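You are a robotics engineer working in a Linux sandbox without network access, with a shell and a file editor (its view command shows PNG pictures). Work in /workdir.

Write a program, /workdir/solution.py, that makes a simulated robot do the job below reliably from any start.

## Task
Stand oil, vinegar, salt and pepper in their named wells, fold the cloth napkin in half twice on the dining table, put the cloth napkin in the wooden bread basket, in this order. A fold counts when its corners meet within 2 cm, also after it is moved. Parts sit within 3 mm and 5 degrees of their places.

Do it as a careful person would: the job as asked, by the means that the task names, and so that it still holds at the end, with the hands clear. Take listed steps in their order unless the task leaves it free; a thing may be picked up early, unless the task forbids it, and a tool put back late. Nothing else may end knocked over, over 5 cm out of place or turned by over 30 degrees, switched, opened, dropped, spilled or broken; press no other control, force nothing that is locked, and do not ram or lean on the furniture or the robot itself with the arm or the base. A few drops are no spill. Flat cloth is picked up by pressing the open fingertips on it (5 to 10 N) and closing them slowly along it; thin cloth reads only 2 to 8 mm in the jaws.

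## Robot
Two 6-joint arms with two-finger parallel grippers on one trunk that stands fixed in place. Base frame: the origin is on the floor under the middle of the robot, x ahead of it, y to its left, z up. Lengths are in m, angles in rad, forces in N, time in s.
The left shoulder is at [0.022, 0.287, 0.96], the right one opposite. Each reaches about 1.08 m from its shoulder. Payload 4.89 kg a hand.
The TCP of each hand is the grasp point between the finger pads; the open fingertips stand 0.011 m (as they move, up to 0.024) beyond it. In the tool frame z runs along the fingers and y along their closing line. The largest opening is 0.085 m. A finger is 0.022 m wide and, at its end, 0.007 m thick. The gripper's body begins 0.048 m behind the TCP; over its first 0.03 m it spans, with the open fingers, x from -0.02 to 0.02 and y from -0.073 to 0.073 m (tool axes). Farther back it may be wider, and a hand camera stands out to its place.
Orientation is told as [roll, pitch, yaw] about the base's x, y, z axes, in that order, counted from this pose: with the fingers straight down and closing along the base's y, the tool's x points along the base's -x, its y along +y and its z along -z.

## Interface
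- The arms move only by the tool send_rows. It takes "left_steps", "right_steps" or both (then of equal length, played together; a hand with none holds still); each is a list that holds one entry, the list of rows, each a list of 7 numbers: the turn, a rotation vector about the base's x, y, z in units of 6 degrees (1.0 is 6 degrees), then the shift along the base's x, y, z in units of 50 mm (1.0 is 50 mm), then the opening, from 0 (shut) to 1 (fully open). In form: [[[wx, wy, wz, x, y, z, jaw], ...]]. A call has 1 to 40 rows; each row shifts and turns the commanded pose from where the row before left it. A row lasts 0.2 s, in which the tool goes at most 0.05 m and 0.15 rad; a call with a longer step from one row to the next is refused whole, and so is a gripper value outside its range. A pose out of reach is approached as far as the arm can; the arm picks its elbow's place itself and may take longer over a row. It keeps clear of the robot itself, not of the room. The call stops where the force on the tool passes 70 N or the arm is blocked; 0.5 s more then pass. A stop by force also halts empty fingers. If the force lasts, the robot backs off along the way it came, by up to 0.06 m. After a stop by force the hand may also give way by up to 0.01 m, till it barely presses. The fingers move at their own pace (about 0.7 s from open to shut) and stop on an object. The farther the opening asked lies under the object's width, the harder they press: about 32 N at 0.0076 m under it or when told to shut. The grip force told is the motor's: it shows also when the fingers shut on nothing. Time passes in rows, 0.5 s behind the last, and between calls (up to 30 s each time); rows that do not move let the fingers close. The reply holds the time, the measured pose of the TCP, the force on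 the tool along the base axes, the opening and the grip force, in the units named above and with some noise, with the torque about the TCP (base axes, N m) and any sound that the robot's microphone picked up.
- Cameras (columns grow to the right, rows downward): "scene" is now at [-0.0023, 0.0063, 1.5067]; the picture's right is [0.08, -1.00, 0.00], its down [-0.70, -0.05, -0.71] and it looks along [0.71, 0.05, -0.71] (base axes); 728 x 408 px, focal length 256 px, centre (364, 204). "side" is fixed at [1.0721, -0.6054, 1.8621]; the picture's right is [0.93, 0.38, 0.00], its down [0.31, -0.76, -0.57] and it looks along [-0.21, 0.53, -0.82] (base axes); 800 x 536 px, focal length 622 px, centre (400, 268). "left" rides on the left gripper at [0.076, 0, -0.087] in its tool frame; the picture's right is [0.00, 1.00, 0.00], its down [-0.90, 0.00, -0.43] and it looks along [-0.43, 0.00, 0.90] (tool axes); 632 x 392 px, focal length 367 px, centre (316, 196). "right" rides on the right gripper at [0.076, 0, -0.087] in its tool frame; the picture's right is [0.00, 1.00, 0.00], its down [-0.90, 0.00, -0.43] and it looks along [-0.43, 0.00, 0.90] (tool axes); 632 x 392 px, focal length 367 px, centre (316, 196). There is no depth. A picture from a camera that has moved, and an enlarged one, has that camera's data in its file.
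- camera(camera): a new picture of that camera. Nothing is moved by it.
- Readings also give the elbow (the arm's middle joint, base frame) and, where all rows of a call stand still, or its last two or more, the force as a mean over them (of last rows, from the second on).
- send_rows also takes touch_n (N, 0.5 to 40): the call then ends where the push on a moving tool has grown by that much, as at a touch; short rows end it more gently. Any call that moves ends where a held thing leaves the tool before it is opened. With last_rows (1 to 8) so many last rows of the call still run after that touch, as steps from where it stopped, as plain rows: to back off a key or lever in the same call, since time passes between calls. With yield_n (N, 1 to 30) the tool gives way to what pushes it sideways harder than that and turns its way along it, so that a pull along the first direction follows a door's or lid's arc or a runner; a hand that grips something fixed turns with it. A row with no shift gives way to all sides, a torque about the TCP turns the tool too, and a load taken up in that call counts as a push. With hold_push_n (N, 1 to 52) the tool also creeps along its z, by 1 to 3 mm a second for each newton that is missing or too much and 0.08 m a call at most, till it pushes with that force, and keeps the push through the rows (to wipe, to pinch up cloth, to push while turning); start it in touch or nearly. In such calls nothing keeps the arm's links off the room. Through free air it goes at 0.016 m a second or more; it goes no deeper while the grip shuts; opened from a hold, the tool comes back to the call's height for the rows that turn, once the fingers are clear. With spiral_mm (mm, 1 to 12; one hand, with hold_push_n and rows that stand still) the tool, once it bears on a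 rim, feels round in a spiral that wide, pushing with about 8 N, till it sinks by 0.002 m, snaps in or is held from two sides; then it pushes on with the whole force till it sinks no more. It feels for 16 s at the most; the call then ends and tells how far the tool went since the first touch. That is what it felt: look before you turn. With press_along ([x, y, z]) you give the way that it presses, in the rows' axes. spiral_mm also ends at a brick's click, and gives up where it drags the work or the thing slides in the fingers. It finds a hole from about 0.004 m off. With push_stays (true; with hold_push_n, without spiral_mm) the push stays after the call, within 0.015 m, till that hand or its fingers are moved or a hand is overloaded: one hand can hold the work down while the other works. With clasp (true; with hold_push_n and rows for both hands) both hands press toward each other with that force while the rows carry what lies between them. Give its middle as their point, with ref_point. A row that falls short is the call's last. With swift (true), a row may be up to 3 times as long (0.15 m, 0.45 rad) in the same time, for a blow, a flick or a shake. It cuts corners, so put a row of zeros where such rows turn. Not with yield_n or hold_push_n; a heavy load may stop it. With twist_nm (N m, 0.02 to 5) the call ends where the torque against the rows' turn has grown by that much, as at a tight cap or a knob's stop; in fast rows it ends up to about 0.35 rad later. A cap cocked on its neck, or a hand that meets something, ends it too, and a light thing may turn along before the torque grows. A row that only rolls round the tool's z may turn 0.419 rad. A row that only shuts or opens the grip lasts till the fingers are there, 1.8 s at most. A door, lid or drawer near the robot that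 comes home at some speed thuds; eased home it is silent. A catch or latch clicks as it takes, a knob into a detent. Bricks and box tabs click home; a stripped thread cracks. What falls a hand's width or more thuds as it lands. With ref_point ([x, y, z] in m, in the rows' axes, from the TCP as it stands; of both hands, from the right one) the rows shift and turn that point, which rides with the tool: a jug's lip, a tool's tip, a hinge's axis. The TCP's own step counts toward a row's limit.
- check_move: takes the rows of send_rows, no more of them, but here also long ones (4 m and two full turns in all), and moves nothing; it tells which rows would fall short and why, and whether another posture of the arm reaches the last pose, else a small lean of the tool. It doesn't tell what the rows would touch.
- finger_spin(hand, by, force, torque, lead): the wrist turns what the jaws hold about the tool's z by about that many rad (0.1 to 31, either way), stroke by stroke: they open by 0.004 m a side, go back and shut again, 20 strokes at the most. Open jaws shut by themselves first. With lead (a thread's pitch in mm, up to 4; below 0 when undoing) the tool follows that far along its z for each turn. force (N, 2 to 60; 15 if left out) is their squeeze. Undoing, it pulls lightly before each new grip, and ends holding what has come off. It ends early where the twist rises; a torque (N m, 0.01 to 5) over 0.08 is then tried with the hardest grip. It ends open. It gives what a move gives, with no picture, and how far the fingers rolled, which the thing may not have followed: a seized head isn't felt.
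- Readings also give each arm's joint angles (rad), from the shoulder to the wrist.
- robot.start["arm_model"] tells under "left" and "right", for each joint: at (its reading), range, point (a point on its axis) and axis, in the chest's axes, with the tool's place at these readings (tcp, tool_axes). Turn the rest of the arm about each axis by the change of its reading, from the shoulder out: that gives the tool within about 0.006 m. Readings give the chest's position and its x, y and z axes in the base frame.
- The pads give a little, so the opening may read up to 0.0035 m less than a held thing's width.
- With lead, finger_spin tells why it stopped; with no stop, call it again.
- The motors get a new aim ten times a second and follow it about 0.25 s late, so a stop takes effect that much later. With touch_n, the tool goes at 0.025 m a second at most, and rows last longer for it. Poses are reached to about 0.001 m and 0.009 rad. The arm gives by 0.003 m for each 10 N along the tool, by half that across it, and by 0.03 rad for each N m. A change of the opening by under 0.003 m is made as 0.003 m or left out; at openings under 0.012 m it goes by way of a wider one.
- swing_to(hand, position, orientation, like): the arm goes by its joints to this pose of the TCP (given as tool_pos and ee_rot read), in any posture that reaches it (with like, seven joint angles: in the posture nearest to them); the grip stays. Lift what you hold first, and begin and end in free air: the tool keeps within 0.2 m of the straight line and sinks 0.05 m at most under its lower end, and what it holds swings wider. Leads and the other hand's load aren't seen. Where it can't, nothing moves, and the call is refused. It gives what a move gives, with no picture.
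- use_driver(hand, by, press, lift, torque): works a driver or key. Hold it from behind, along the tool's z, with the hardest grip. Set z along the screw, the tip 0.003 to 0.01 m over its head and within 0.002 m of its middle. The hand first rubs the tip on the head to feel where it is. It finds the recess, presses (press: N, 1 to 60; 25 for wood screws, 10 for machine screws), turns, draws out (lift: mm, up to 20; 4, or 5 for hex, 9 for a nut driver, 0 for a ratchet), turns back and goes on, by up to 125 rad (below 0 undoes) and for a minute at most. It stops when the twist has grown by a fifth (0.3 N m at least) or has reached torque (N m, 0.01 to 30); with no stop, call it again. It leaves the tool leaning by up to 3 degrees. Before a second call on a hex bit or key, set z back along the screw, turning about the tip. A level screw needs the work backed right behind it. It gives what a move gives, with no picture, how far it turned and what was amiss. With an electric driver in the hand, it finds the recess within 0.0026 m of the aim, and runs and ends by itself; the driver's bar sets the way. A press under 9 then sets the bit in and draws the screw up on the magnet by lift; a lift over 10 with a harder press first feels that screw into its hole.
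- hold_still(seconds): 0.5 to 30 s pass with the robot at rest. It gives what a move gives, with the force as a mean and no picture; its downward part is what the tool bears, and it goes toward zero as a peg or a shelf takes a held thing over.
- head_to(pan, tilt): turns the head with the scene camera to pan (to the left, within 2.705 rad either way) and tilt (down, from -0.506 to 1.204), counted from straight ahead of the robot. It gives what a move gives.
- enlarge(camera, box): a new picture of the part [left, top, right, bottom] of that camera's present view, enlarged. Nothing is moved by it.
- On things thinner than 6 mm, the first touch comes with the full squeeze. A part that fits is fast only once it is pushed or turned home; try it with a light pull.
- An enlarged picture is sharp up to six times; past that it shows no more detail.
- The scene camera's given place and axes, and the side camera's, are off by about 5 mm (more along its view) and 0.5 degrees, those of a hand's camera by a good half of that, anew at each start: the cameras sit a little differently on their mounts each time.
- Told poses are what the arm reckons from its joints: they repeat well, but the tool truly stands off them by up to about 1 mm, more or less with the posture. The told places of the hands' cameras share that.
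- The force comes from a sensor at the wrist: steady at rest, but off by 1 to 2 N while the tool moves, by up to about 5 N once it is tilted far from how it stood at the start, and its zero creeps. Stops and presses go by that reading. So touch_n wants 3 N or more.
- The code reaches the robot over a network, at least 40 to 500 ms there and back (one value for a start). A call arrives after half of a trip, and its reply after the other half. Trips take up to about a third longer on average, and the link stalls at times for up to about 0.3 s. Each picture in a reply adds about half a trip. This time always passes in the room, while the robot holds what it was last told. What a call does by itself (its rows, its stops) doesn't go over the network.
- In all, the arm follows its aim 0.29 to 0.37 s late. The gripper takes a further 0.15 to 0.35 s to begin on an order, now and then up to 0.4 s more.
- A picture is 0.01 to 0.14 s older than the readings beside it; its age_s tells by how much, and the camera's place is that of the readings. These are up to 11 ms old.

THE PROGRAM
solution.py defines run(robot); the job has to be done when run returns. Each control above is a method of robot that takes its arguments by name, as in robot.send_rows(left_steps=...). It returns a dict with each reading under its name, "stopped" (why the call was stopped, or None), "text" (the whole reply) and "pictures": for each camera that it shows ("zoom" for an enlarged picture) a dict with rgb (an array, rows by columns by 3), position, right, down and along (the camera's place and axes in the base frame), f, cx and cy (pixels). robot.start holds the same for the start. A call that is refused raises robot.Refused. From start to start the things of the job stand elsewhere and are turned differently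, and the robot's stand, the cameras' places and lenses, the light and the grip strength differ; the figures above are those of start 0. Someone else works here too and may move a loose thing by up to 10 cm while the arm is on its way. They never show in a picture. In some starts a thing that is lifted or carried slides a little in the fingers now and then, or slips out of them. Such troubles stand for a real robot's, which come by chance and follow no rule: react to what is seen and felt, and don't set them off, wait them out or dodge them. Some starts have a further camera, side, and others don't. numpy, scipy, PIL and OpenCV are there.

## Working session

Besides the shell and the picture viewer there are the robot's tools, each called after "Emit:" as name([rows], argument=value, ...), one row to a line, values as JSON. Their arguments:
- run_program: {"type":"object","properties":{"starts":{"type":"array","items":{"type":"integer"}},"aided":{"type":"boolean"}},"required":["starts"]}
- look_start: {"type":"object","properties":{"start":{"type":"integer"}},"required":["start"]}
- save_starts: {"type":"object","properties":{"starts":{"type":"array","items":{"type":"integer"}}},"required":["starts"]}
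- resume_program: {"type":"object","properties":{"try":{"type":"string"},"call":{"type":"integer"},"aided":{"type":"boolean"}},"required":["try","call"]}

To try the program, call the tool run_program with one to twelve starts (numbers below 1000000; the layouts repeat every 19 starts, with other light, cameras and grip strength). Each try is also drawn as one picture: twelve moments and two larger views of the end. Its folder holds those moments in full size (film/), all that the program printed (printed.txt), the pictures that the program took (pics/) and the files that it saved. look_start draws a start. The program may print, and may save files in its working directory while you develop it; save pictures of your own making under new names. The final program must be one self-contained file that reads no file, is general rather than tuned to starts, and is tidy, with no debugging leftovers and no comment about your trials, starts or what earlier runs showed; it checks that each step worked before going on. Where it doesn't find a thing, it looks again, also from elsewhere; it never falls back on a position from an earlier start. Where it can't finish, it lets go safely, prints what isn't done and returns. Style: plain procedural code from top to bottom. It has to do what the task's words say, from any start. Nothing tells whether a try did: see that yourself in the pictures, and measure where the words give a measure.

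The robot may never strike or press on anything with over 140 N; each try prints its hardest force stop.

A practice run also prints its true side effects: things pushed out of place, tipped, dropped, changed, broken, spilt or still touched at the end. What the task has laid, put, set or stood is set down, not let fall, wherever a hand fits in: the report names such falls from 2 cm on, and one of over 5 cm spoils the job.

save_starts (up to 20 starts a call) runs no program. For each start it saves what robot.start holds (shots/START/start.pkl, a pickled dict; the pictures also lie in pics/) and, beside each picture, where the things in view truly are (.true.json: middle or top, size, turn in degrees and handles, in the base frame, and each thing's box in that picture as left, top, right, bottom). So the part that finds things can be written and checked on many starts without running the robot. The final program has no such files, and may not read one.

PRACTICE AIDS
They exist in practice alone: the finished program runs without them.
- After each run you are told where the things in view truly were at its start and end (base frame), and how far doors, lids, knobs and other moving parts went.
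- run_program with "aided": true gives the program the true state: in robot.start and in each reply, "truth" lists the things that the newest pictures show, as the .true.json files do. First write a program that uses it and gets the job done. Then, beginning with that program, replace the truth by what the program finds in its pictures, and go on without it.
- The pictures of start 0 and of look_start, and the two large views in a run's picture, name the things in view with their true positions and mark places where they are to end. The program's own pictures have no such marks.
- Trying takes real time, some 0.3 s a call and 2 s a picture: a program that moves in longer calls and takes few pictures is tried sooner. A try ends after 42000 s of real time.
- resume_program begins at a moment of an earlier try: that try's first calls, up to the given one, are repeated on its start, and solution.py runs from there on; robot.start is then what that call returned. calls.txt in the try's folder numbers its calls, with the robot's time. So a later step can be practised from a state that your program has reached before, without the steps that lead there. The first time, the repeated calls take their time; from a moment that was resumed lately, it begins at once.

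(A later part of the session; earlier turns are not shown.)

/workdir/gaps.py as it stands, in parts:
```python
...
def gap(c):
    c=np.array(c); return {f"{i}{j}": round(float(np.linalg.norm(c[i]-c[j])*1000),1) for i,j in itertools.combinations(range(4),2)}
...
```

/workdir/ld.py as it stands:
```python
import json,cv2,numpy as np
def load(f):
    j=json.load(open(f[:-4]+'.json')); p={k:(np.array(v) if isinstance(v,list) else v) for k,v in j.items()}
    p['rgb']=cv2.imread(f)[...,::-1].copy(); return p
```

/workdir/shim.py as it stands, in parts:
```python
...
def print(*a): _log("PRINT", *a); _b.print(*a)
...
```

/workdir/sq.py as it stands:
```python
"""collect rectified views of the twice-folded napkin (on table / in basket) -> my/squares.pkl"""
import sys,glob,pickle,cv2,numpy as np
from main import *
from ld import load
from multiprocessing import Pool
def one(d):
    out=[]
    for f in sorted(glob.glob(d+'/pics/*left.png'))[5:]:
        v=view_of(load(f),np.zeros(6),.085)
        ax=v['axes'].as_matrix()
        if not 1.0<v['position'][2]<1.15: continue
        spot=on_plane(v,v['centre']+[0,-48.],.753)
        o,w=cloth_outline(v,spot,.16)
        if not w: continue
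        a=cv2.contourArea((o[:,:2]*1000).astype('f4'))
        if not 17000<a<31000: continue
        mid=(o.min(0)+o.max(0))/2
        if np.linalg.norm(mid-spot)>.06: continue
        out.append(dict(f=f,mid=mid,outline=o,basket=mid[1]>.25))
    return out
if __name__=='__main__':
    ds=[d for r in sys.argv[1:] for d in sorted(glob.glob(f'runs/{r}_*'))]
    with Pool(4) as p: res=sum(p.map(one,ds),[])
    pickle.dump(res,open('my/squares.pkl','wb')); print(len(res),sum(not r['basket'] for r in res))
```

Emit:
run_program(starts=[2024,2025,2026,2027,2028,2029,2030,2031,2032,2033,2034,2035], aided=false)

```text
start 2024: the program ran to its end; ended at 358 s after 200 calls; force stops 0; side effects: none; picture: runs/056_start2024/film.png
truly, at the start (base frame, m): oil cruet middle [0.925, -0.285, 0.816], turned 0.0 degrees; vinegar cruet middle [0.85, -0.195, 0.816], turned 0.0 degrees; salt cellar middle [0.925, -0.195, 0.803], turned 0.0 degrees; pepper pot middle [0.85, -0.285, 0.803], turned 0.0 degrees; cloth napkin middle [0.821, 0.051, 0.751], its own corners [[0.686, -0.125, 0.751], [0.985, -0.085, 0.751], [0.952, 0.217, 0.751], [0.651, 0.177, 0.751]], 100% lying open; dining table top [1.0, 0.05, 0.75], turned 0.0 degrees; wooden bread basket top [0.746, 0.381, 0.754], turned -83.0 degrees; cruet stand middle [0.72, -0.24, 0.779], turned -90.0 degrees; wooden bread basket middle [0.746, 0.381, 0.77], turned -83.0 degrees; cruet board middle [0.8, -0.24, 0.758], turned -90.0 degrees
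truly, at the end (base frame, m): oil cruet middle [0.763, -0.204, 0.824], turned 0.0 degrees; vinegar cruet middle [0.763, -0.276, 0.824], turned 0.0 degrees; salt cellar middle [0.692, -0.204, 0.811], turned 0.0 degrees; pepper pot middle [0.691, -0.275, 0.811], turned 1.0 degrees; cloth napkin middle [0.747, 0.374, 0.758], its own corners [[0.828, 0.3, 0.757], [0.824, 0.306, 0.759], [0.831, 0.31, 0.755], [0.826, 0.31, 0.756]], 26% lying open; dining table top [1.0, 0.05, 0.75], turned 0.0 degrees; wooden bread basket top [0.746, 0.381, 0.754], turned -83.0 degrees; wooden bread basket middle [0.746, 0.381, 0.77], turned -83.0 degrees; cruet stand middle [0.72, -0.24, 0.779], turned -90.0 degrees; cruet board middle [0.8, -0.24, 0.758], turned -90.0 degrees
truly, parts that move: green mailer right front ear turns from 90 (shut) to 0 (open) degrees: -0 at the start, -0 to -0 on the way, -0 at the end; green mailer front wall turns from 90 (shut) to 0 (open) degrees: 0 at the start, 0 to 0 on the way, 0 at the end; green mailer left front ear turns from 90 (shut) to 0 (open) degrees: -0 at the start, -0 to -0 on the way, -0 at the end
All done.

start 2025: the program ran to its end; ended at 414 s after 205 calls; force stops 0; side effects: none; picture: runs/056_start2025/film.png
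truly, at the start (base frame, m): oil cruet middle [0.925, -0.285, 0.816], turned 0.0 degrees; vinegar cruet middle [0.85, -0.195, 0.816], turned 0.0 degrees; salt cellar middle [0.925, -0.195, 0.803], turned 0.0 degrees; pepper pot middle [0.85, -0.285, 0.803], turned 0.0 degrees; cloth napkin middle [0.821, 0.051, 0.751], its own corners [[0.686, -0.125, 0.751], [0.985, -0.085, 0.751], [0.952, 0.217, 0.751], [0.651, 0.177, 0.751]], 100% lying open; dining table top [1.0, 0.05, 0.75], turned 0.0 degrees; wooden bread basket top [0.82, 0.366, 0.754], turned -85.0 degrees; cruet stand middle [0.72, -0.24, 0.779], turned -90.0 degrees; cruet board middle [0.8, -0.24, 0.758], turned -90.0 degrees
truly, at the end (base frame, m): oil cruet middle [0.762, -0.204, 0.824], turned 0.0 degrees; vinegar cruet middle [0.762, -0.276, 0.824], turned 0.0 degrees; salt cellar middle [0.692, -0.204, 0.811], turned 0.0 degrees; pepper pot middle [0.692, -0.276, 0.811], turned 0.0 degrees; cloth napkin middle [0.823, 0.363, 0.758], its own corners [[0.909, 0.296, 0.755], [0.904, 0.3, 0.76], [0.902, 0.296, 0.755], [0.901, 0.301, 0.755]], 25% lying open; dining table top [1.0, 0.05, 0.75], turned 0.0 degrees; wooden bread basket top [0.82, 0.366, 0.754], turned -85.0 degrees; cruet stand middle [0.72, -0.24, 0.779], turned -90.0 degrees; wooden bread basket middle [0.82, 0.366, 0.77], turned -85.0 degrees; cruet board middle [0.8, -0.24, 0.758], turned -90.0 degrees
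truly, parts that move: green mailer right front ear turns from 90 (shut) to 0 (open) degrees: -0 at the start, -0 to -0 on the way, -0 at the end; green mailer front wall turns from 90 (shut) to 0 (open) degrees: 0 at the start, 0 to 0 on the way, 0 at the end; green mailer left front ear turns from 90 (shut) to 0 (open) degrees: -0 at the start, -0 to -0 on the way, -0 at the end
All done.

start 2026: the program ran to its end; ended at 343 s after 203 calls; force stops 0; side effects: none; picture: runs/056_start2026/film.png
truly, at the start (base frame, m): oil cruet middle [0.925, -0.285, 0.816], turned 0.0 degrees; vinegar cruet middle [0.85, -0.195, 0.816], turned 0.0 degrees; salt cellar middle [0.925, -0.195, 0.803], turned 0.0 degrees; pepper pot middle [0.85, -0.285, 0.803], turned 0.0 degrees; cloth napkin middle [0.821, 0.051, 0.751], its own corners [[0.686, -0.125, 0.751], [0.985, -0.085, 0.751], [0.952, 0.217, 0.751], [0.651, 0.177, 0.751]], 100% lying open; dining table top [1.0, 0.05, 0.75], turned 0.0 degrees; wooden bread basket top [0.751, 0.364, 0.754], turned -91.0 degrees; cruet stand middle [0.72, -0.24, 0.779], turned -90.0 degrees; wooden bread basket middle [0.751, 0.364, 0.77], turned -91.0 degrees; cruet board middle [0.8, -0.24, 0.758], turned -90.0 degrees
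truly, at the end (base frame, m): oil cruet middle [0.762, -0.205, 0.824], turned -1.0 degrees; vinegar cruet middle [0.762, -0.276, 0.824], turned 0.0 degrees; salt cellar middle [0.693, -0.204, 0.811], turned 0.0 degrees; pepper pot middle [0.691, -0.276, 0.811], turned 1.0 degrees; cloth napkin middle [0.751, 0.358, 0.758], its own corners [[0.821, 0.275, 0.755], [0.817, 0.281, 0.759], [0.82, 0.28, 0.755], [0.822, 0.284, 0.756]], 25% lying open; dining table top [1.0, 0.05, 0.75], turned 0.0 degrees; wooden bread basket top [0.751, 0.364, 0.754], turned -91.0 degrees; wooden bread basket middle [0.751, 0.364, 0.77], turned -91.0 degrees; cruet stand middle [0.72, -0.24, 0.779], turned -90.0 degrees; cruet board middle [0.8, -0.24, 0.758], turned -90.0 degrees
truly, parts that move: green mailer right front ear turns from 90 (shut) to 0 (open) degrees: -0 at the start, -0 to -0 on the way, -0 at the end; green mailer front wall turns from 90 (shut) to 0 (open) degrees: 0 at the start, 0 to 0 on the way, 0 at the end; green mailer left front ear turns from 90 (shut) to 0 (open) degrees: -0 at the start, -0 to -0 on the way, -0 at the end
All done.

start 2027: the program ran to its end; ended at 315 s after 200 calls; force stops 0; side effects: none; picture: runs/056_start2027/film.png
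truly, at the start (base frame, m): oil cruet middle [0.925, -0.285, 0.816], turned 0.0 degrees; vinegar cruet middle [0.85, -0.195, 0.816], turned 0.0 degrees; salt cellar middle [0.925, -0.195, 0.803], turned 0.0 degrees; pepper pot middle [0.85, -0.285, 0.803], turned 0.0 degrees; cloth napkin middle [0.821, 0.051, 0.751], its own corners [[0.686, -0.125, 0.751], [0.985, -0.085, 0.751], [0.952, 0.217, 0.751], [0.651, 0.177, 0.751]], 100% lying open; dining table top [1.0, 0.05, 0.75], turned 0.0 degrees; wooden bread basket top [0.745, 0.385, 0.754], turned -87.0 degrees; cruet stand middle [0.72, -0.24, 0.779], turned -90.0 degrees
truly, at the end (base frame, m): oil cruet middle [0.763, -0.204, 0.824], turned 0.0 degrees; vinegar cruet middle [0.763, -0.276, 0.824], turned 0.0 degrees; salt cellar middle [0.692, -0.204, 0.811], turned -1.0 degrees; pepper pot middle [0.693, -0.277, 0.811], turned 0.0 degrees; cloth napkin middle [0.745, 0.38, 0.759], its own corners [[0.819, 0.302, 0.763], [0.814, 0.306, 0.771], [0.812, 0.31, 0.754], [0.809, 0.305, 0.763]], 25% lying open; dining table top [1.0, 0.05, 0.75], turned 0.0 degrees; wooden bread basket top [0.745, 0.385, 0.754], turned -87.0 degrees; wooden bread basket middle [0.745, 0.385, 0.77], turned -87.0 degrees; cruet stand middle [0.72, -0.24, 0.779], turned -90.0 degrees; cruet board middle [0.8, -0.24, 0.758], turned -90.0 degrees
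truly, parts that move: green mailer right front ear turns from 90 (shut) to 0 (open) degrees: -0 at the start, -0 to -0 on the way, -0 at the end; green mailer front wall turns from 90 (shut) to 0 (open) degrees: 0 at the start, 0 to 0 on the way, 0 at the end; green mailer left front ear turns from 90 (shut) to 0 (open) degrees: -0 at the start, -0 to -0 on the way, -0 at the end
All done.

start 2028: the program ran to its end; ended at 346 s after 229 calls; force stops 0; side effects: none; picture: runs/056_start2028/film.png
truly, at the start (base frame, m): oil cruet middle [0.925, -0.285, 0.816], turned 0.0 degrees; vinegar cruet middle [0.85, -0.195, 0.816], turned 0.0 degrees; salt cellar middle [0.925, -0.195, 0.803], turned 0.0 degrees; pepper pot middle [0.85, -0.285, 0.803], turned 0.0 degrees; cloth napkin middle [0.821, 0.051, 0.751], its own corners [[0.686, -0.125, 0.751], [0.985, -0.085, 0.751], [0.952, 0.217, 0.751], [0.651, 0.177, 0.751]], 100% lying open; dining table top [1.0, 0.05, 0.75], turned 0.0 degrees; wooden bread basket top [0.768, 0.347, 0.754], turned -93.0 degrees; cruet stand middle [0.72, -0.24, 0.779], turned -90.0 degrees
truly, at the end (base frame, m): oil cruet middle [0.762, -0.205, 0.824], turned 0.0 degrees; vinegar cruet middle [0.761, -0.277, 0.824], turned 0.0 degrees; salt cellar middle [0.692, -0.204, 0.811], turned 0.0 degrees; pepper pot middle [0.692, -0.276, 0.811], turned 89.0 degrees; cloth napkin middle [0.773, 0.335, 0.758], its own corners [[0.851, 0.262, 0.756], [0.848, 0.267, 0.759], [0.845, 0.253, 0.756], [0.845, 0.267, 0.756]], 26% lying open; dining table top [1.0, 0.05, 0.75], turned 0.0 degrees; wooden bread basket top [0.768, 0.347, 0.754], turned -93.0 degrees; wooden bread basket middle [0.768,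 0.347, 0.77], turned -93.0 degrees; cruet stand middle [0.72, -0.24, 0.779], turned -90.0 degrees; cruet board middle [0.8, -0.24, 0.758], turned -90.0 degrees
truly, parts that move: green mailer right front ear turns from 90 (shut) to 0 (open) degrees: -0 at the start, -0 to -0 on the way, -0 at the end; green mailer front wall turns from 90 (shut) to 0 (open) degrees: 0 at the start, 0 to 0 on the way, 0 at the end; green mailer left front ear turns from 90 (shut) to 0 (open) degrees: -0 at the start, -0 to -0 on the way, -0 at the end
All done.

start 2029: the program ran to its end; ended at 328 s after 200 calls; force stops 0; side effects: none; picture: runs/056_start2029/film.png
truly, at the start (base frame, m): oil cruet middle [0.925, -0.285, 0.816], turned 0.0 degrees; vinegar cruet middle [0.85, -0.195, 0.816], turned 0.0 degrees; salt cellar middle [0.925, -0.195, 0.803], turned 0.0 degrees; pepper pot middle [0.85, -0.285, 0.803], turned 0.0 degrees; cloth napkin middle [0.821, 0.051, 0.751], its own corners [[0.686, -0.125, 0.751], [0.985, -0.085, 0.751], [0.952, 0.217, 0.751], [0.651, 0.177, 0.751]], 100% lying open; dining table top [1.0, 0.05, 0.75], turned 0.0 degrees; wooden bread basket top [0.797, 0.402, 0.754], turned -113.0 degrees; cruet stand middle [0.72, -0.24, 0.779], turned -90.0 degrees
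truly, at the end (base frame, m): oil cruet middle [0.761, -0.204, 0.824], turned 0.0 degrees; vinegar cruet middle [0.762, -0.276, 0.824], turned 0.0 degrees; salt cellar middle [0.691, -0.203, 0.811], turned 3.0 degrees; pepper pot middle [0.691, -0.275, 0.811], turned 0.0 degrees; cloth napkin middle [0.797, 0.393, 0.758], its own corners [[0.846, 0.297, 0.756], [0.844, 0.303, 0.76], [0.844, 0.297, 0.755], [0.845, 0.303, 0.756]], 26% lying open; dining table top [1.0, 0.05, 0.75], turned 0.0 degrees; wooden bread basket top [0.797, 0.402, 0.754], turned -113.0 degrees; cruet stand middle [0.72, -0.24, 0.779], turned -90.0 degrees; wooden bread basket middle [0.797, 0.402, 0.77], turned -113.0 degrees; cruet board middle [0.8, -0.24, 0.758], turned -90.0 degrees
truly, parts that move: green mailer right front ear turns from 90 (shut) to 0 (open) degrees: -0 at the start, -0 to -0 on the way, -0 at the end; green mailer front wall turns from 90 (shut) to 0 (open) degrees: 0 at the start, 0 to 0 on the way, 0 at the end; green mailer left front ear turns from 90 (shut) to 0 (open) degrees: -0 at the start, -0 to -0 on the way, -0 at the end
All done.

start 2030: the program ran to its end; ended at 370 s after 225 calls; force stops 0; side effects: none; picture: runs/056_start2030/film.png
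truly, at the start (base frame, m): oil cruet middle [0.925, -0.285, 0.816], turned 0.0 degrees; vinegar cruet middle [0.85, -0.195, 0.816], turned 0.0 degrees; salt cellar middle [0.925, -0.195, 0.803], turned 0.0 degrees; pepper pot middle [0.85, -0.285, 0.803], turned 0.0 degrees; cloth napkin middle [0.821, 0.051, 0.751], its own corners [[0.686, -0.125, 0.751], [0.985, -0.085, 0.751], [0.951, 0.217, 0.751], [0.651, 0.177, 0.751]], 100% lying open; dining table top [1.0, 0.05, 0.75], turned 0.0 degrees; wooden bread basket top [0.787, 0.354, 0.754], turned -113.0 degrees; cruet stand middle [0.72, -0.24, 0.779], turned -90.0 degrees; cruet board middle [0.8, -0.24, 0.758], turned -90.0 degrees
truly, at the end (base frame, m): oil cruet middle [0.763, -0.204, 0.824], turned 0.0 degrees; vinegar cruet middle [0.761, -0.276, 0.824], turned 0.0 degrees; salt cellar middle [0.693, -0.205, 0.811], turned 0.0 degrees; pepper pot middle [0.693, -0.277, 0.811], turned 2.0 degrees; cloth napkin middle [0.793, 0.367, 0.758], its own corners [[0.84, 0.269, 0.755], [0.838, 0.275, 0.76], [0.833, 0.269, 0.755], [0.841, 0.281, 0.755]], 26% lying open; dining table top [1.0, 0.05, 0.75], turned 0.0 degrees; wooden bread basket top [0.793, 0.377, 0.754], turned -112.0 degrees; cruet stand middle [0.72, -0.24, 0.779], turned -90.0 degrees; wooden bread basket middle [0.793, 0.377, 0.77], turned -112.0 degrees; cruet board middle [0.8, -0.24, 0.758], turned -90.0 degrees
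truly, parts that move: green mailer left front ear turns from 90 (shut) to 0 (open) degrees: -0 at the start, -0 to -0 on the way, -0 at the end; green mailer front wall turns from 90 (shut) to 0 (open) degrees: 0 at the start, 0 to 0 on the way, 0 at the end; green mailer right front ear turns from 90 (shut) to 0 (open) degrees: -0 at the start, -0 to -0 on the way, -0 at the end
All done.

start 2031: the program ran to its end; ended at 306 s after 205 calls; force stops 0; side effects: none; picture: runs/056_start2031/film.png
truly, at the start (base frame, m): oil cruet middle [0.925, -0.285, 0.816], turned 0.0 degrees; vinegar cruet middle [0.85, -0.195, 0.816], turned 0.0 degrees; salt cellar middle [0.925, -0.195, 0.803], turned 0.0 degrees; pepper pot middle [0.85, -0.285, 0.803], turned 0.0 degrees; cloth napkin middle [0.821, 0.051, 0.751], its own corners [[0.686, -0.125, 0.751], [0.985, -0.085, 0.751], [0.952, 0.217, 0.751], [0.651, 0.177, 0.751]], 100% lying open; dining table top [1.0, 0.05, 0.75], turned 0.0 degrees; wooden bread basket top [0.799, 0.374, 0.754], turned -114.0 degrees; cruet stand middle [0.72, -0.24, 0.779], turned -90.0 degrees; cruet board middle [0.8, -0.24, 0.758], turned -90.0 degrees; wooden bread basket middle [0.799, 0.374, 0.77], turned -114.0 degrees
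truly, at the end (base frame, m): oil cruet middle [0.762, -0.204, 0.824], turned 0.0 degrees; vinegar cruet middle [0.762, -0.277, 0.824], turned 0.0 degrees; salt cellar middle [0.692, -0.205, 0.811], turned -4.0 degrees; pepper pot middle [0.691, -0.277, 0.811], turned 2.0 degrees; cloth napkin middle [0.802, 0.365, 0.758], its own corners [[0.85, 0.268, 0.756], [0.848, 0.274, 0.759], [0.848, 0.269, 0.755], [0.847, 0.275, 0.756]], 26% lying open; dining table top [1.0, 0.05, 0.75], turned 0.0 degrees; wooden bread basket top [0.799, 0.374, 0.754], turned -114.0 degrees; cruet stand middle [0.72, -0.24, 0.779], turned -90.0 degrees; wooden bread basket middle [0.799, 0.374, 0.77], turned -114.0 degrees; cruet board middle [0.8, -0.24, 0.758], turned -90.0 degrees
truly, parts that move: green mailer right front ear turns from 90 (shut) to 0 (open) degrees: -0 at the start, -0 to -0 on the way, -0 at the end; green mailer front wall turns from 90 (shut) to 0 (open) degrees: 0 at the start, 0 to 0 on the way, 0 at the end; green mailer left front ear turns from 90 (shut) to 0 (open) degrees: -0 at the start, -0 to -0 on the way, -0 at the end
All done.

start 2032: the program ran to its end; ended at 370 s after 200 calls; force stops 0; side effects: none; picture: runs/056_start2032/film.png
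truly, at the start (base frame, m): oil cruet middle [0.925, -0.285, 0.816], turned 0.0 degrees; vinegar cruet middle [0.85, -0.195, 0.816], turned 0.0 degrees; salt cellar middle [0.925, -0.195, 0.803], turned 0.0 degrees; pepper pot middle [0.85, -0.285, 0.803], turned 0.0 degrees; cloth napkin middle [0.821, 0.051, 0.751], its own corners [[0.686, -0.125, 0.751], [0.985, -0.085, 0.751], [0.952, 0.217, 0.751], [0.651, 0.177, 0.751]], 100% lying open; dining table top [1.0, 0.05, 0.75], turned 0.0 degrees; wooden bread basket top [0.755, 0.343, 0.754], turned -97.0 degrees; cruet stand middle [0.72, -0.24, 0.779], turned -90.0 degrees
truly, at the end (base frame, m): oil cruet middle [0.761, -0.205, 0.824], turned 0.0 degrees; vinegar cruet middle [0.761, -0.275, 0.824], turned -1.0 degrees; salt cellar middle [0.692, -0.204, 0.811], turned 0.0 degrees; pepper pot middle [0.692, -0.277, 0.811], turned 2.0 degrees; cloth napkin middle [0.755, 0.333, 0.76], its own corners [[0.823, 0.248, 0.755], [0.822, 0.254, 0.759], [0.819, 0.265, 0.755], [0.819, 0.256, 0.755]], 25% lying open; dining table top [1.0, 0.05, 0.75], turned 0.0 degrees; wooden bread basket top [0.755, 0.343, 0.754], turned -97.0 degrees; wooden bread basket middle [0.755, 0.343, 0.77], turned -97.0 degrees; cruet stand middle [0.72, -0.24, 0.779], turned -90.0 degrees; cruet board middle [0.8, -0.24, 0.758], turned -90.0 degrees
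truly, parts that move: green mailer right front ear turns from 90 (shut) to 0 (open) degrees: -0 at the start, -0 to -0 on the way, -0 at the end; green mailer front wall turns from 90 (shut) to 0 (open) degrees: 0 at the start, 0 to 0 on the way, 0 at the end; green mailer left front ear turns from 90 (shut) to 0 (open) degrees: -0 at the start, -0 to -0 on the way, -0 at the end
All done.

start 2033: the program ran to its end; ended at 363 s after 227 calls; force stops 0; side effects: none; picture: runs/056_start2033/film.png
truly, at the start (base frame, m): oil cruet middle [0.925, -0.285, 0.816], turned 0.0 degrees; vinegar cruet middle [0.85, -0.195, 0.816], turned 0.0 degrees; salt cellar middle [0.925, -0.195, 0.803], turned 0.0 degrees; pepper pot middle [0.85, -0.285, 0.803], turned 0.0 degrees; cloth napkin middle [0.821, 0.051, 0.751], its own corners [[0.686, -0.125, 0.751], [0.985, -0.085, 0.751], [0.952, 0.217, 0.751], [0.651, 0.177, 0.751]], 100% lying open; dining table top [1.0, 0.05, 0.75], turned 0.0 degrees; wooden bread basket top [0.824, 0.378, 0.754], turned -54.0 degrees; cruet stand middle [0.72, -0.24, 0.779], turned -90.0 degrees; cruet board middle [0.8, -0.24, 0.758], turned -90.0 degrees; wooden bread basket middle [0.824, 0.378, 0.77], turned -54.0 degrees
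truly, at the end (base frame, m): oil cruet middle [0.763, -0.204, 0.824], turned 0.0 degrees; vinegar cruet middle [0.762, -0.277, 0.824], turned 0.0 degrees; salt cellar middle [0.692, -0.204, 0.811], turned 0.0 degrees; pepper pot middle [0.691, -0.276, 0.811], turned 0.0 degrees; cloth napkin middle [0.831, 0.373, 0.758], its own corners [[0.936, 0.35, 0.756], [0.929, 0.352, 0.76], [0.936, 0.357, 0.755], [0.932, 0.358, 0.756]], 26% lying open; dining table top [1.0, 0.05, 0.75], turned 0.0 degrees; wooden bread basket top [0.824, 0.378, 0.754], turned -54.0 degrees; cruet stand middle [0.72, -0.24, 0.779], turned -90.0 degrees; wooden bread basket middle [0.824, 0.378, 0.77], turned -54.0 degrees; cruet board middle [0.8, -0.24, 0.758], turned -90.0 degrees
truly, parts that move: green mailer right front ear turns from 90 (shut) to 0 (open) degrees: -0 at the start, -0 to -0 on the way, -0 at the end; green mailer front wall turns from 90 (shut) to 0 (open) degrees: 0 at the start, 0 to 0 on the way, 0 at the end; green mailer left front ear turns from 90 (shut) to 0 (open) degrees: -0 at the start, -0 to -0 on the way, -0 at the end
All done.

start 2034: the program ran to its end; ended at 523 s after 312 calls; force stops 0; side effects: none; picture: runs/056_start2034/film.png
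truly, at the start (base frame, m): oil cruet middle [0.925, -0.285, 0.816], turned 0.0 degrees; vinegar cruet middle [0.85, -0.195, 0.816], turned 0.0 degrees; salt cellar middle [0.925, -0.195, 0.803], turned 0.0 degrees; pepper pot middle [0.85, -0.285, 0.803], turned 0.0 degrees; cloth napkin middle [0.821, 0.051, 0.751], its own corners [[0.686, -0.125, 0.751], [0.985, -0.085, 0.751], [0.952, 0.217, 0.751], [0.651, 0.177, 0.751]], 100% lying open; dining table top [1.0, 0.05, 0.75], turned 0.0 degrees; wooden bread basket top [0.828, 0.387, 0.754], turned -104.0 degrees; cruet stand middle [0.72, -0.24, 0.779], turned -90.0 degrees; wooden bread basket middle [0.828, 0.387, 0.77], turned -104.0 degrees
truly, at the end (base frame, m): oil cruet middle [0.761, -0.205, 0.824], turned 1.0 degrees; vinegar cruet middle [0.762, -0.276, 0.824], turned 0.0 degrees; salt cellar middle [0.692, -0.204, 0.811], turned 0.0 degrees; pepper pot middle [0.693, -0.276, 0.811], turned 1.0 degrees; cloth napkin middle [0.826, 0.383, 0.758], its own corners [[0.88, 0.286, 0.755], [0.88, 0.293, 0.759], [0.88, 0.296, 0.755], [0.879, 0.299, 0.756]], 25% lying open; dining table top [1.0, 0.05, 0.75], turned 0.0 degrees; wooden bread basket top [0.828, 0.387, 0.754], turned -104.0 degrees; cruet stand middle [0.72, -0.24, 0.779], turned -90.0 degrees; wooden bread basket middle [0.828, 0.387, 0.77], turned -104.0 degrees; cruet board middle [0.8, -0.24, 0.758], turned -90.0 degrees
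truly, parts that move: green mailer right front ear turns from 90 (shut) to 0 (open) degrees: -0 at the start, -0 to -0 on the way, -0 at the end; green mailer front wall turns from 90 (shut) to 0 (open) degrees: 0 at the start, 0 to 0 on the way, 0 at the end; green mailer left front ear turns from 90 (shut) to 0 (open) degrees: -0 at the start, -0 to -0 on the way, -0 at the end
All done.

start 2035: the program ran to its end; ended at 376 s after 203 calls; force stops 0; side effects: none; picture: runs/056_start2035/film.png
truly, at the start (base frame, m): oil cruet middle [0.925, -0.285, 0.816], turned 0.0 degrees; vinegar cruet middle [0.85, -0.195, 0.816], turned 0.0 degrees; salt cellar middle [0.925, -0.195, 0.803], turned 0.0 degrees; pepper pot middle [0.85, -0.285, 0.803], turned 0.0 degrees; cloth napkin middle [0.821, 0.051, 0.751], its own corners [[0.686, -0.125, 0.751], [0.985, -0.085, 0.751], [0.952, 0.217, 0.751], [0.651, 0.177, 0.751]], 100% lying open; dining table top [1.0, 0.05, 0.75], turned 0.0 degrees; wooden bread basket top [0.8, 0.367, 0.754], turned -72.0 degrees; cruet stand middle [0.72, -0.24, 0.779], turned -90.0 degrees; cruet board middle [0.8, -0.24, 0.758], turned -90.0 degrees; wooden bread basket middle [0.8, 0.367, 0.77], turned -72.0 degrees
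truly, at the end (base frame, m): oil cruet middle [0.762, -0.203, 0.824], turned 0.0 degrees; vinegar cruet middle [0.762, -0.275, 0.824], turned 0.0 degrees; salt cellar middle [0.691, -0.203, 0.811], turned 0.0 degrees; pepper pot middle [0.691, -0.275, 0.811], turned 0.0 degrees; cloth napkin middle [0.809, 0.352, 0.757], its own corners [[0.906, 0.303, 0.756], [0.898, 0.309, 0.76], [0.903, 0.298, 0.755], [0.898, 0.301, 0.756]], 27% lying open; dining table top [1.0, 0.05, 0.75], turned 0.0 degrees; wooden bread basket top [0.8, 0.367, 0.754], turned -72.0 degrees; cruet stand middle [0.72, -0.24, 0.779], turned -90.0 degrees; wooden bread basket middle [0.8, 0.367, 0.77], turned -72.0 degrees; cruet board middle [0.8, -0.24, 0.758], turned -90.0 degrees
truly, parts that move: green mailer right front ear turns from 90 (shut) to 0 (open) degrees: -0 at the start, -0 to -0 on the way, -0 at the end; green mailer front wall turns from 90 (shut) to 0 (open) degrees: 0 at the start, 0 to 0 on the way, 0 at the end; green mailer left front ear turns from 90 (shut) to 0 (open) degrees: -0 at the start, -0 to -0 on the way, -0 at the end
All done.
```

```bash
cd /workdir; cmp solution.py my/main_056.py && cmp solution.py runs/056_start2035/solution.py && echo "solution.py is the version that was run"; python3 - <<'E'
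from gaps import gap
import numpy as np
R={2024:[[0.828, 0.3, 0.757], [0.824, 0.306, 0.759], [0.831, 0.31, 0.755], [0.826, 0.31, 0.756]],
2025:[[0.909, 0.296, 0.755], [0.904, 0.3, 0.76], [0.902, 0.296, 0.755], [0.901, 0.301, 0.755]],
2026:[[0.821, 0.275, 0.755], [0.817, 0.281, 0.759], [0.82, 0.28, 0.755], [0.822, 0.284, 0.756]],
2027:[[0.819, 0.302, 0.763], [0.814, 0.306, 0.771], [0.812, 0.31, 0.754], [0.809, 0.305, 0.763]],
2028:[[0.851, 0.262, 0.756], [0.848, 0.267, 0.759], [0.845, 0.253, 0.756], [0.845, 0.267, 0.756]],
2029:[[0.846, 0.297, 0.756], [0.844, 0.303, 0.76], [0.844, 0.297, 0.755], [0.845, 0.303, 0.756]],
2030:[[0.84, 0.269, 0.755], [0.838, 0.275, 0.76], [0.833, 0.269, 0.755], [0.841, 0.281, 0.755]],
2031:[[0.85, 0.268, 0.756], [0.848, 0.274, 0.759], [0.848, 0.269, 0.755], [0.847, 0.275, 0.756]],
2032:[[0.823, 0.248, 0.755], [0.822, 0.254, 0.759], [0.819, 0.265, 0.755], [0.819, 0.256, 0.755]],
2033:[[0.936, 0.35, 0.756], [0.929, 0.352, 0.76], [0.936, 0.357, 0.755], [0.932, 0.358, 0.756]],
2034:[[0.88, 0.286, 0.755], [0.88, 0.293, 0.759], [0.88, 0.296, 0.755], [0.879, 0.299, 0.756]],
2035:[[0.906, 0.303, 0.756], [0.898, 0.309, 0.76], [0.903, 0.298, 0.755], [0.898, 0.301, 0.756]]}
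print({k:max(gap(c).values()) for k,c in R.items()})
W=np.array([[762.5,-204],[762.5,-276],[692.5,-204],[692.5,-276]])
B=[[763,-204,763,-276,692,-204,691,-275],[762,-204,762,-276,692,-204,692,-276],[762,-205,762,-276,693,-204,691,-276],[763,-204,763,-276,692,-204,693,-277],
[762,-205,761,-277,692,-204,692,-276],[761,-204,762,-276,691,-203,691,-275],[763,-204,761,-276,693,-205,693,-277],[762,-204,762,-277,692,-205,691,-277],
[761,-205,761,-275,692,-204,692,-277],[763,-204,762,-277,692,-204,691,-276],[761,-205,762,-276,692,-204,693,-276],[762,-203,762,-275,691,-203,691,-275]]
print('bottles, worst mm', np.linalg.norm(np.reshape(B,(12,4,2))-W,axis=2).max().round(1))
E
python3 sq.py 056; python3 - <<'E'
import pickle,cv2,numpy as np,re
R=[r for r in pickle.load(open('/workdir/my/squares.pkl','rb')) if r['basket']]
T=[]
for r in R:
    im=cv2.resize(cv2.imread('/workdir/'+r['f'])[:280,110:520],(300,205),interpolation=cv2.INTER_AREA); cv2.putText(im,re.search(r'start(\d+)',r['f']).group(1),(3,14),0,.5,(0,255,255),1); T.append(im)
T+=[0*T[0]]*(-len(T)%4)
cv2.imwrite('/workdir/my/a.png',np.vstack([np.hstack(T[i:i+4]) for i in range(0,len(T),4)]))
E
```

```text
solution.py is the version that was run
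{2024: 10.6, 2025: 9.4, 2026: 9.1, 2027: 17.6, 2028: 14.6, 2029: 7.8, 2030: 14.4, 2031: 7.6, 2032: 17.5, 2033: 9.9, 2034: 13.1, 2035: 13.1}
bottles, worst mm 1.8
24 12
```

View /workdir/my/a.png

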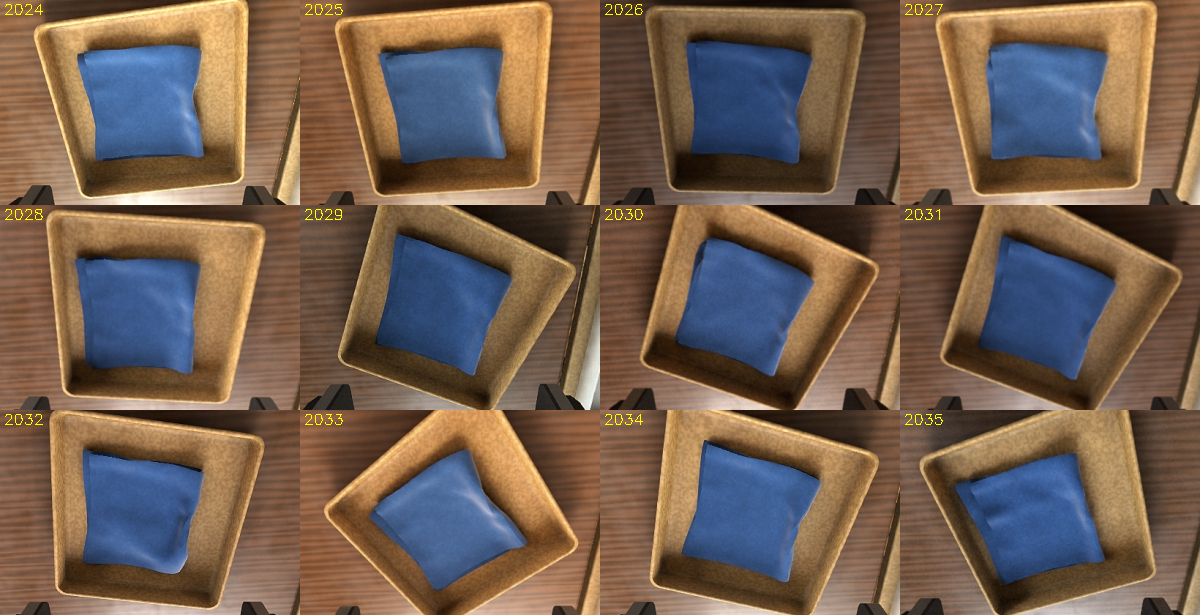

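View /workdir/runs/056_start2034/film.png

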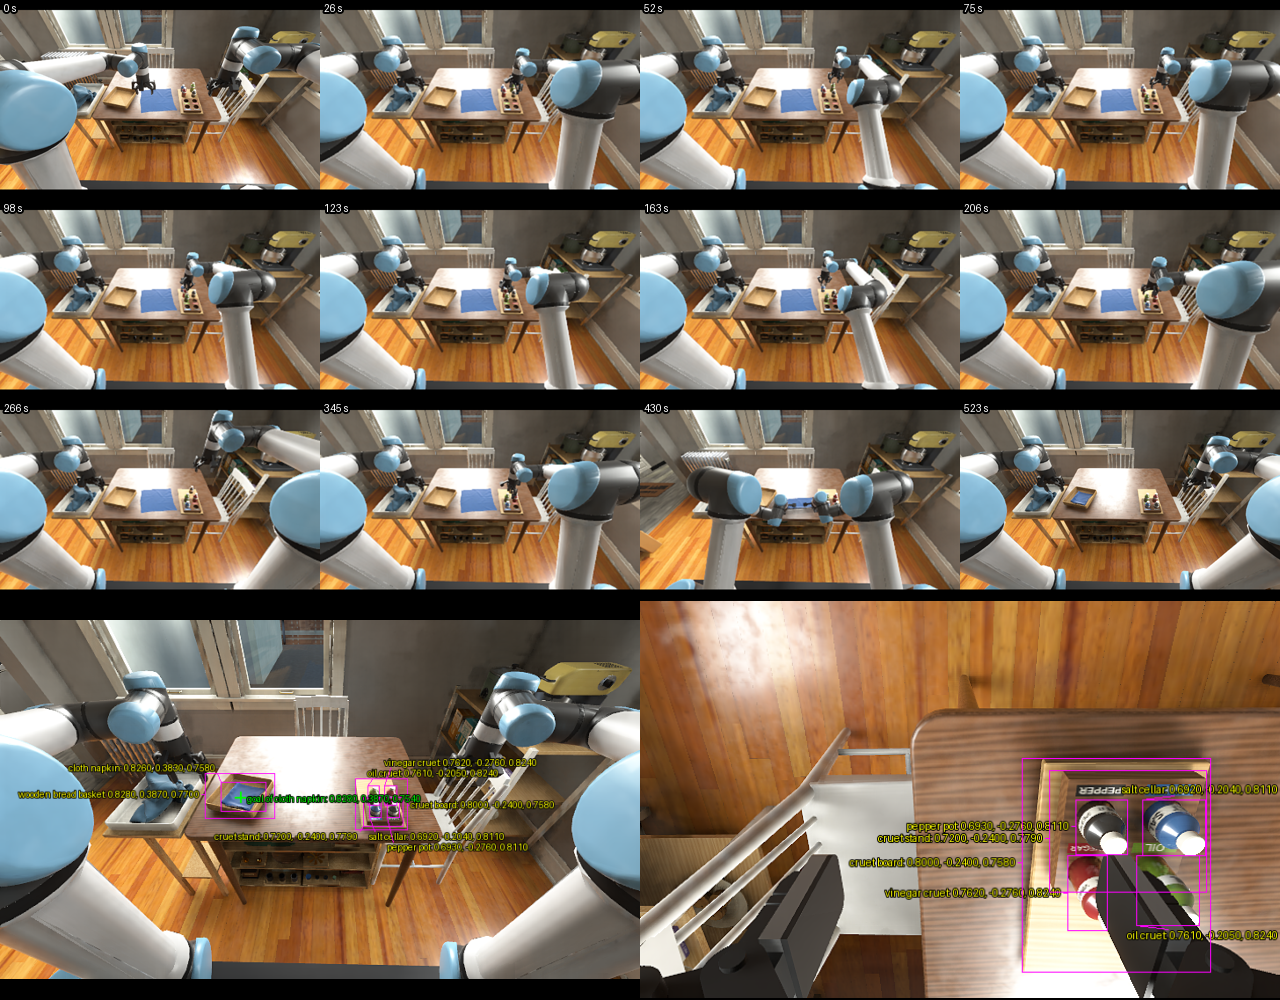

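```bash
cd /workdir; sed -n '/^def carry_bottle/,/^def lower_bottle/p;/^def stand_bottle(/,/^def /p' main.py | head -90; python3 - <<'E'
import glob,cv2,numpy as np,re
for s in (2034,2028,2033):
    fs=sorted(glob.glob(f'/workdir/runs/056_start{s}/pics/*_right.png'))[7:-2]
    print(s,len(fs))
    T=[]
    for f in fs:
        im=cv2.resize(cv2.imread(f)[::-1,::-1],(158,98),interpolation=cv2.INTER_AREA); cv2.putText(im,f.split('/')[-1][:3],(2,94),0,.4,(0,255,255),1); T.append(im)
    T+=[0*T[0]]*(-len(T)%10)
    cv2.imwrite(f'/workdir/my/b{s}.png',np.vstack([np.hstack(T[i:i+10]) for i in range(0,len(T),10)]))
E
```

```text
def carry_bottle(way, rotation):
    """Take the held bottle along the way, a leg at a time; False if it slips out."""
    for place in way:
        if holds_bottle() and np.linalg.norm(place - tcp("right")) > 0.003:
            slide({"right": (place, rotation, None)}, 0.02)
    return holds_bottle()


def stands_at(view, name, seat):
    top = see_bottle(view, name, seat, 0.02)
    return top is not None and np.linalg.norm(top - seat) < 0.005


def not_in_their_wells(seats):
    """Those of the named bottles whose tops are not seen where they are when seated."""
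    for yaw in (0.0, 0.8, -0.8):
        if seats:
            view = look_at("right", np.mean(list(seats.values()), 0), 0.15 + 0.02 * len(seats), yaw, 0.2)
            seats = {name: seat for name, seat in seats.items() if not stands_at(view, name, seat)}
    return list(seats)


def aim_at_bottle(name, rough, well, others):
    """Bring the hand over the standing bottle. Returns its top, the hand's turn and the way to the well, or None."""
    height = BOTTLE_HEIGHT[name]
    turns = [(yaw, lean) for lean in (0.0, 0.15, 0.3) for yaw in np.radians(np.arange(-90, 91, 15))]
    plan = plan_carry(rough - UP * height, GRIP_HEIGHT[name], well, others, turns)
    top = plan and measure_bottle(name, rough, *plan[:2], others[:, 2].max())
    if top is None or np.linalg.norm(level(others - top), axis=1).min() < 1.5 * BOTTLE_RADIUS:
        return None
    plan = plan_carry(top - UP * height, GRIP_HEIGHT[name], well, others, [plan[:2]])
    return plan and (top, facing(*plan[:2]), plan[2])


def stand_bottle(name, well, top, rotation, way):
def stand_bottle(name, well, top, rotation, way):
    """One try at putting the named bottle in its well; True if it went in. If not, it is put back."""
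    """One try at putting the named bottle in its well; True if it went in. If not, it is put back."""
    foot_in_hand = grip_bottle(name, top, rotation)
    foot_in_hand = grip_bottle(name, top, rotation)
    seated = (foot_in_hand is not None and carry_bottle(way[:-1], rotation)
    seated = (foot_in_hand is not None and carry_bottle(way[:-1], rotation)
              and seat_bottle(well, foot_in_hand, rotation))
              and seat_bottle(well, foot_in_hand, rotation))
    if not seated and carry_bottle(way[::-1], rotation):
    if not seated and carry_bottle(way[::-1], rotation):
        lower_bottle(top[2] - BOTTLE_HEIGHT[name] + GRIP_HEIGHT[name] - 0.004, rotation)
        lower_bottle(top[2] - BOTTLE_HEIGHT[name] + GRIP_HEIGHT[name] - 0.004, rotation)
    let_go_of_bottle()
    let_go_of_bottle()
    return seated
    return seated




def plan_lift(name, top, cap_yaw, others):
def plan_lift(name, top, cap_yaw, others):
    """The best grip from above on a lying bottle: how far from its top, and the hand's yaw and lean."""
    plans = []
    for depth, yaw, lean in product(np.arange(0.03, BOTTLE_HEIGHT[name] - 0.005, 0.004),
                                    bearing(heading([cap_yaw, cap_yaw + np.pi])), np.linspace(-0.45, 0.45, 7)):
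        place, rotation = top - heading(cap_yaw) * depth + UP * OVER_AXIS, facing(yaw, lean)
        if abs(yaw - 0.2) < 2.6 and spare_reach("right", at_height(place, state["table"] + 0.165), rotation) > 0:
            room = clearance(place[None], rotation.apply(hand_shape(LYING_OPENING)), others)
            effort = 0.05 * abs(depth - 0.6 * BOTTLE_HEIGHT[name]) + 0.01 * abs(lean) + 0.001 * abs(yaw)
            plans.append((safety(room) - effort, depth, yaw, lean))
    if not plans:
        raise Stuck(f"the {name} lies out of reach")
    return max(plans)[1:]


def right_bottle(name, top, cap_yaw, others, workplace):
    """Lay a fallen bottle down at the workplace, grip it anew with the hand leaning over its cap, and stand it up."""
    depth, yaw, lean = plan_lift(name, top, cap_yaw, others)
    place, high = top - heading(cap_yaw) * depth + UP * OVER_AXIS, state["table"] + 0.165
    travel({"right": (tcp("right"), facing(yaw / 2), LYING_OPENING)})
    for height in (high, max(others[:, 2].max() + 0.03, place[2] + 0.05)):
        travel({"right": (at_height(place, height), facing(yaw, lean), None)})
    if slide({"right": (place, facing(yaw, lean), None)}, 0.005, touch_n=8):
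        return
    set_opening("right", 0.0)
    cap_ahead = np.sign(np.cos(cap_yaw - yaw))
    across = bearing(workplace - state["shoulder"]["right"]) + np.pi / 2
    lying = workplace + UP * (BOTTLE_RADIUS + OVER_AXIS)
    start = lying + heading(across) * cap_ahead * (0.04 - depth)
    for place, hand_yaw in ((at_height(place, high), yaw), (at_height((place + start) / 2, high), (yaw + across) / 2),
                            (at_height(start, high), across), (start + UP * 0.015, across)):
        if not carry_bottle([place], facing(hand_yaw, lean)):
            return
2034 91
2028 48
2033 53
```

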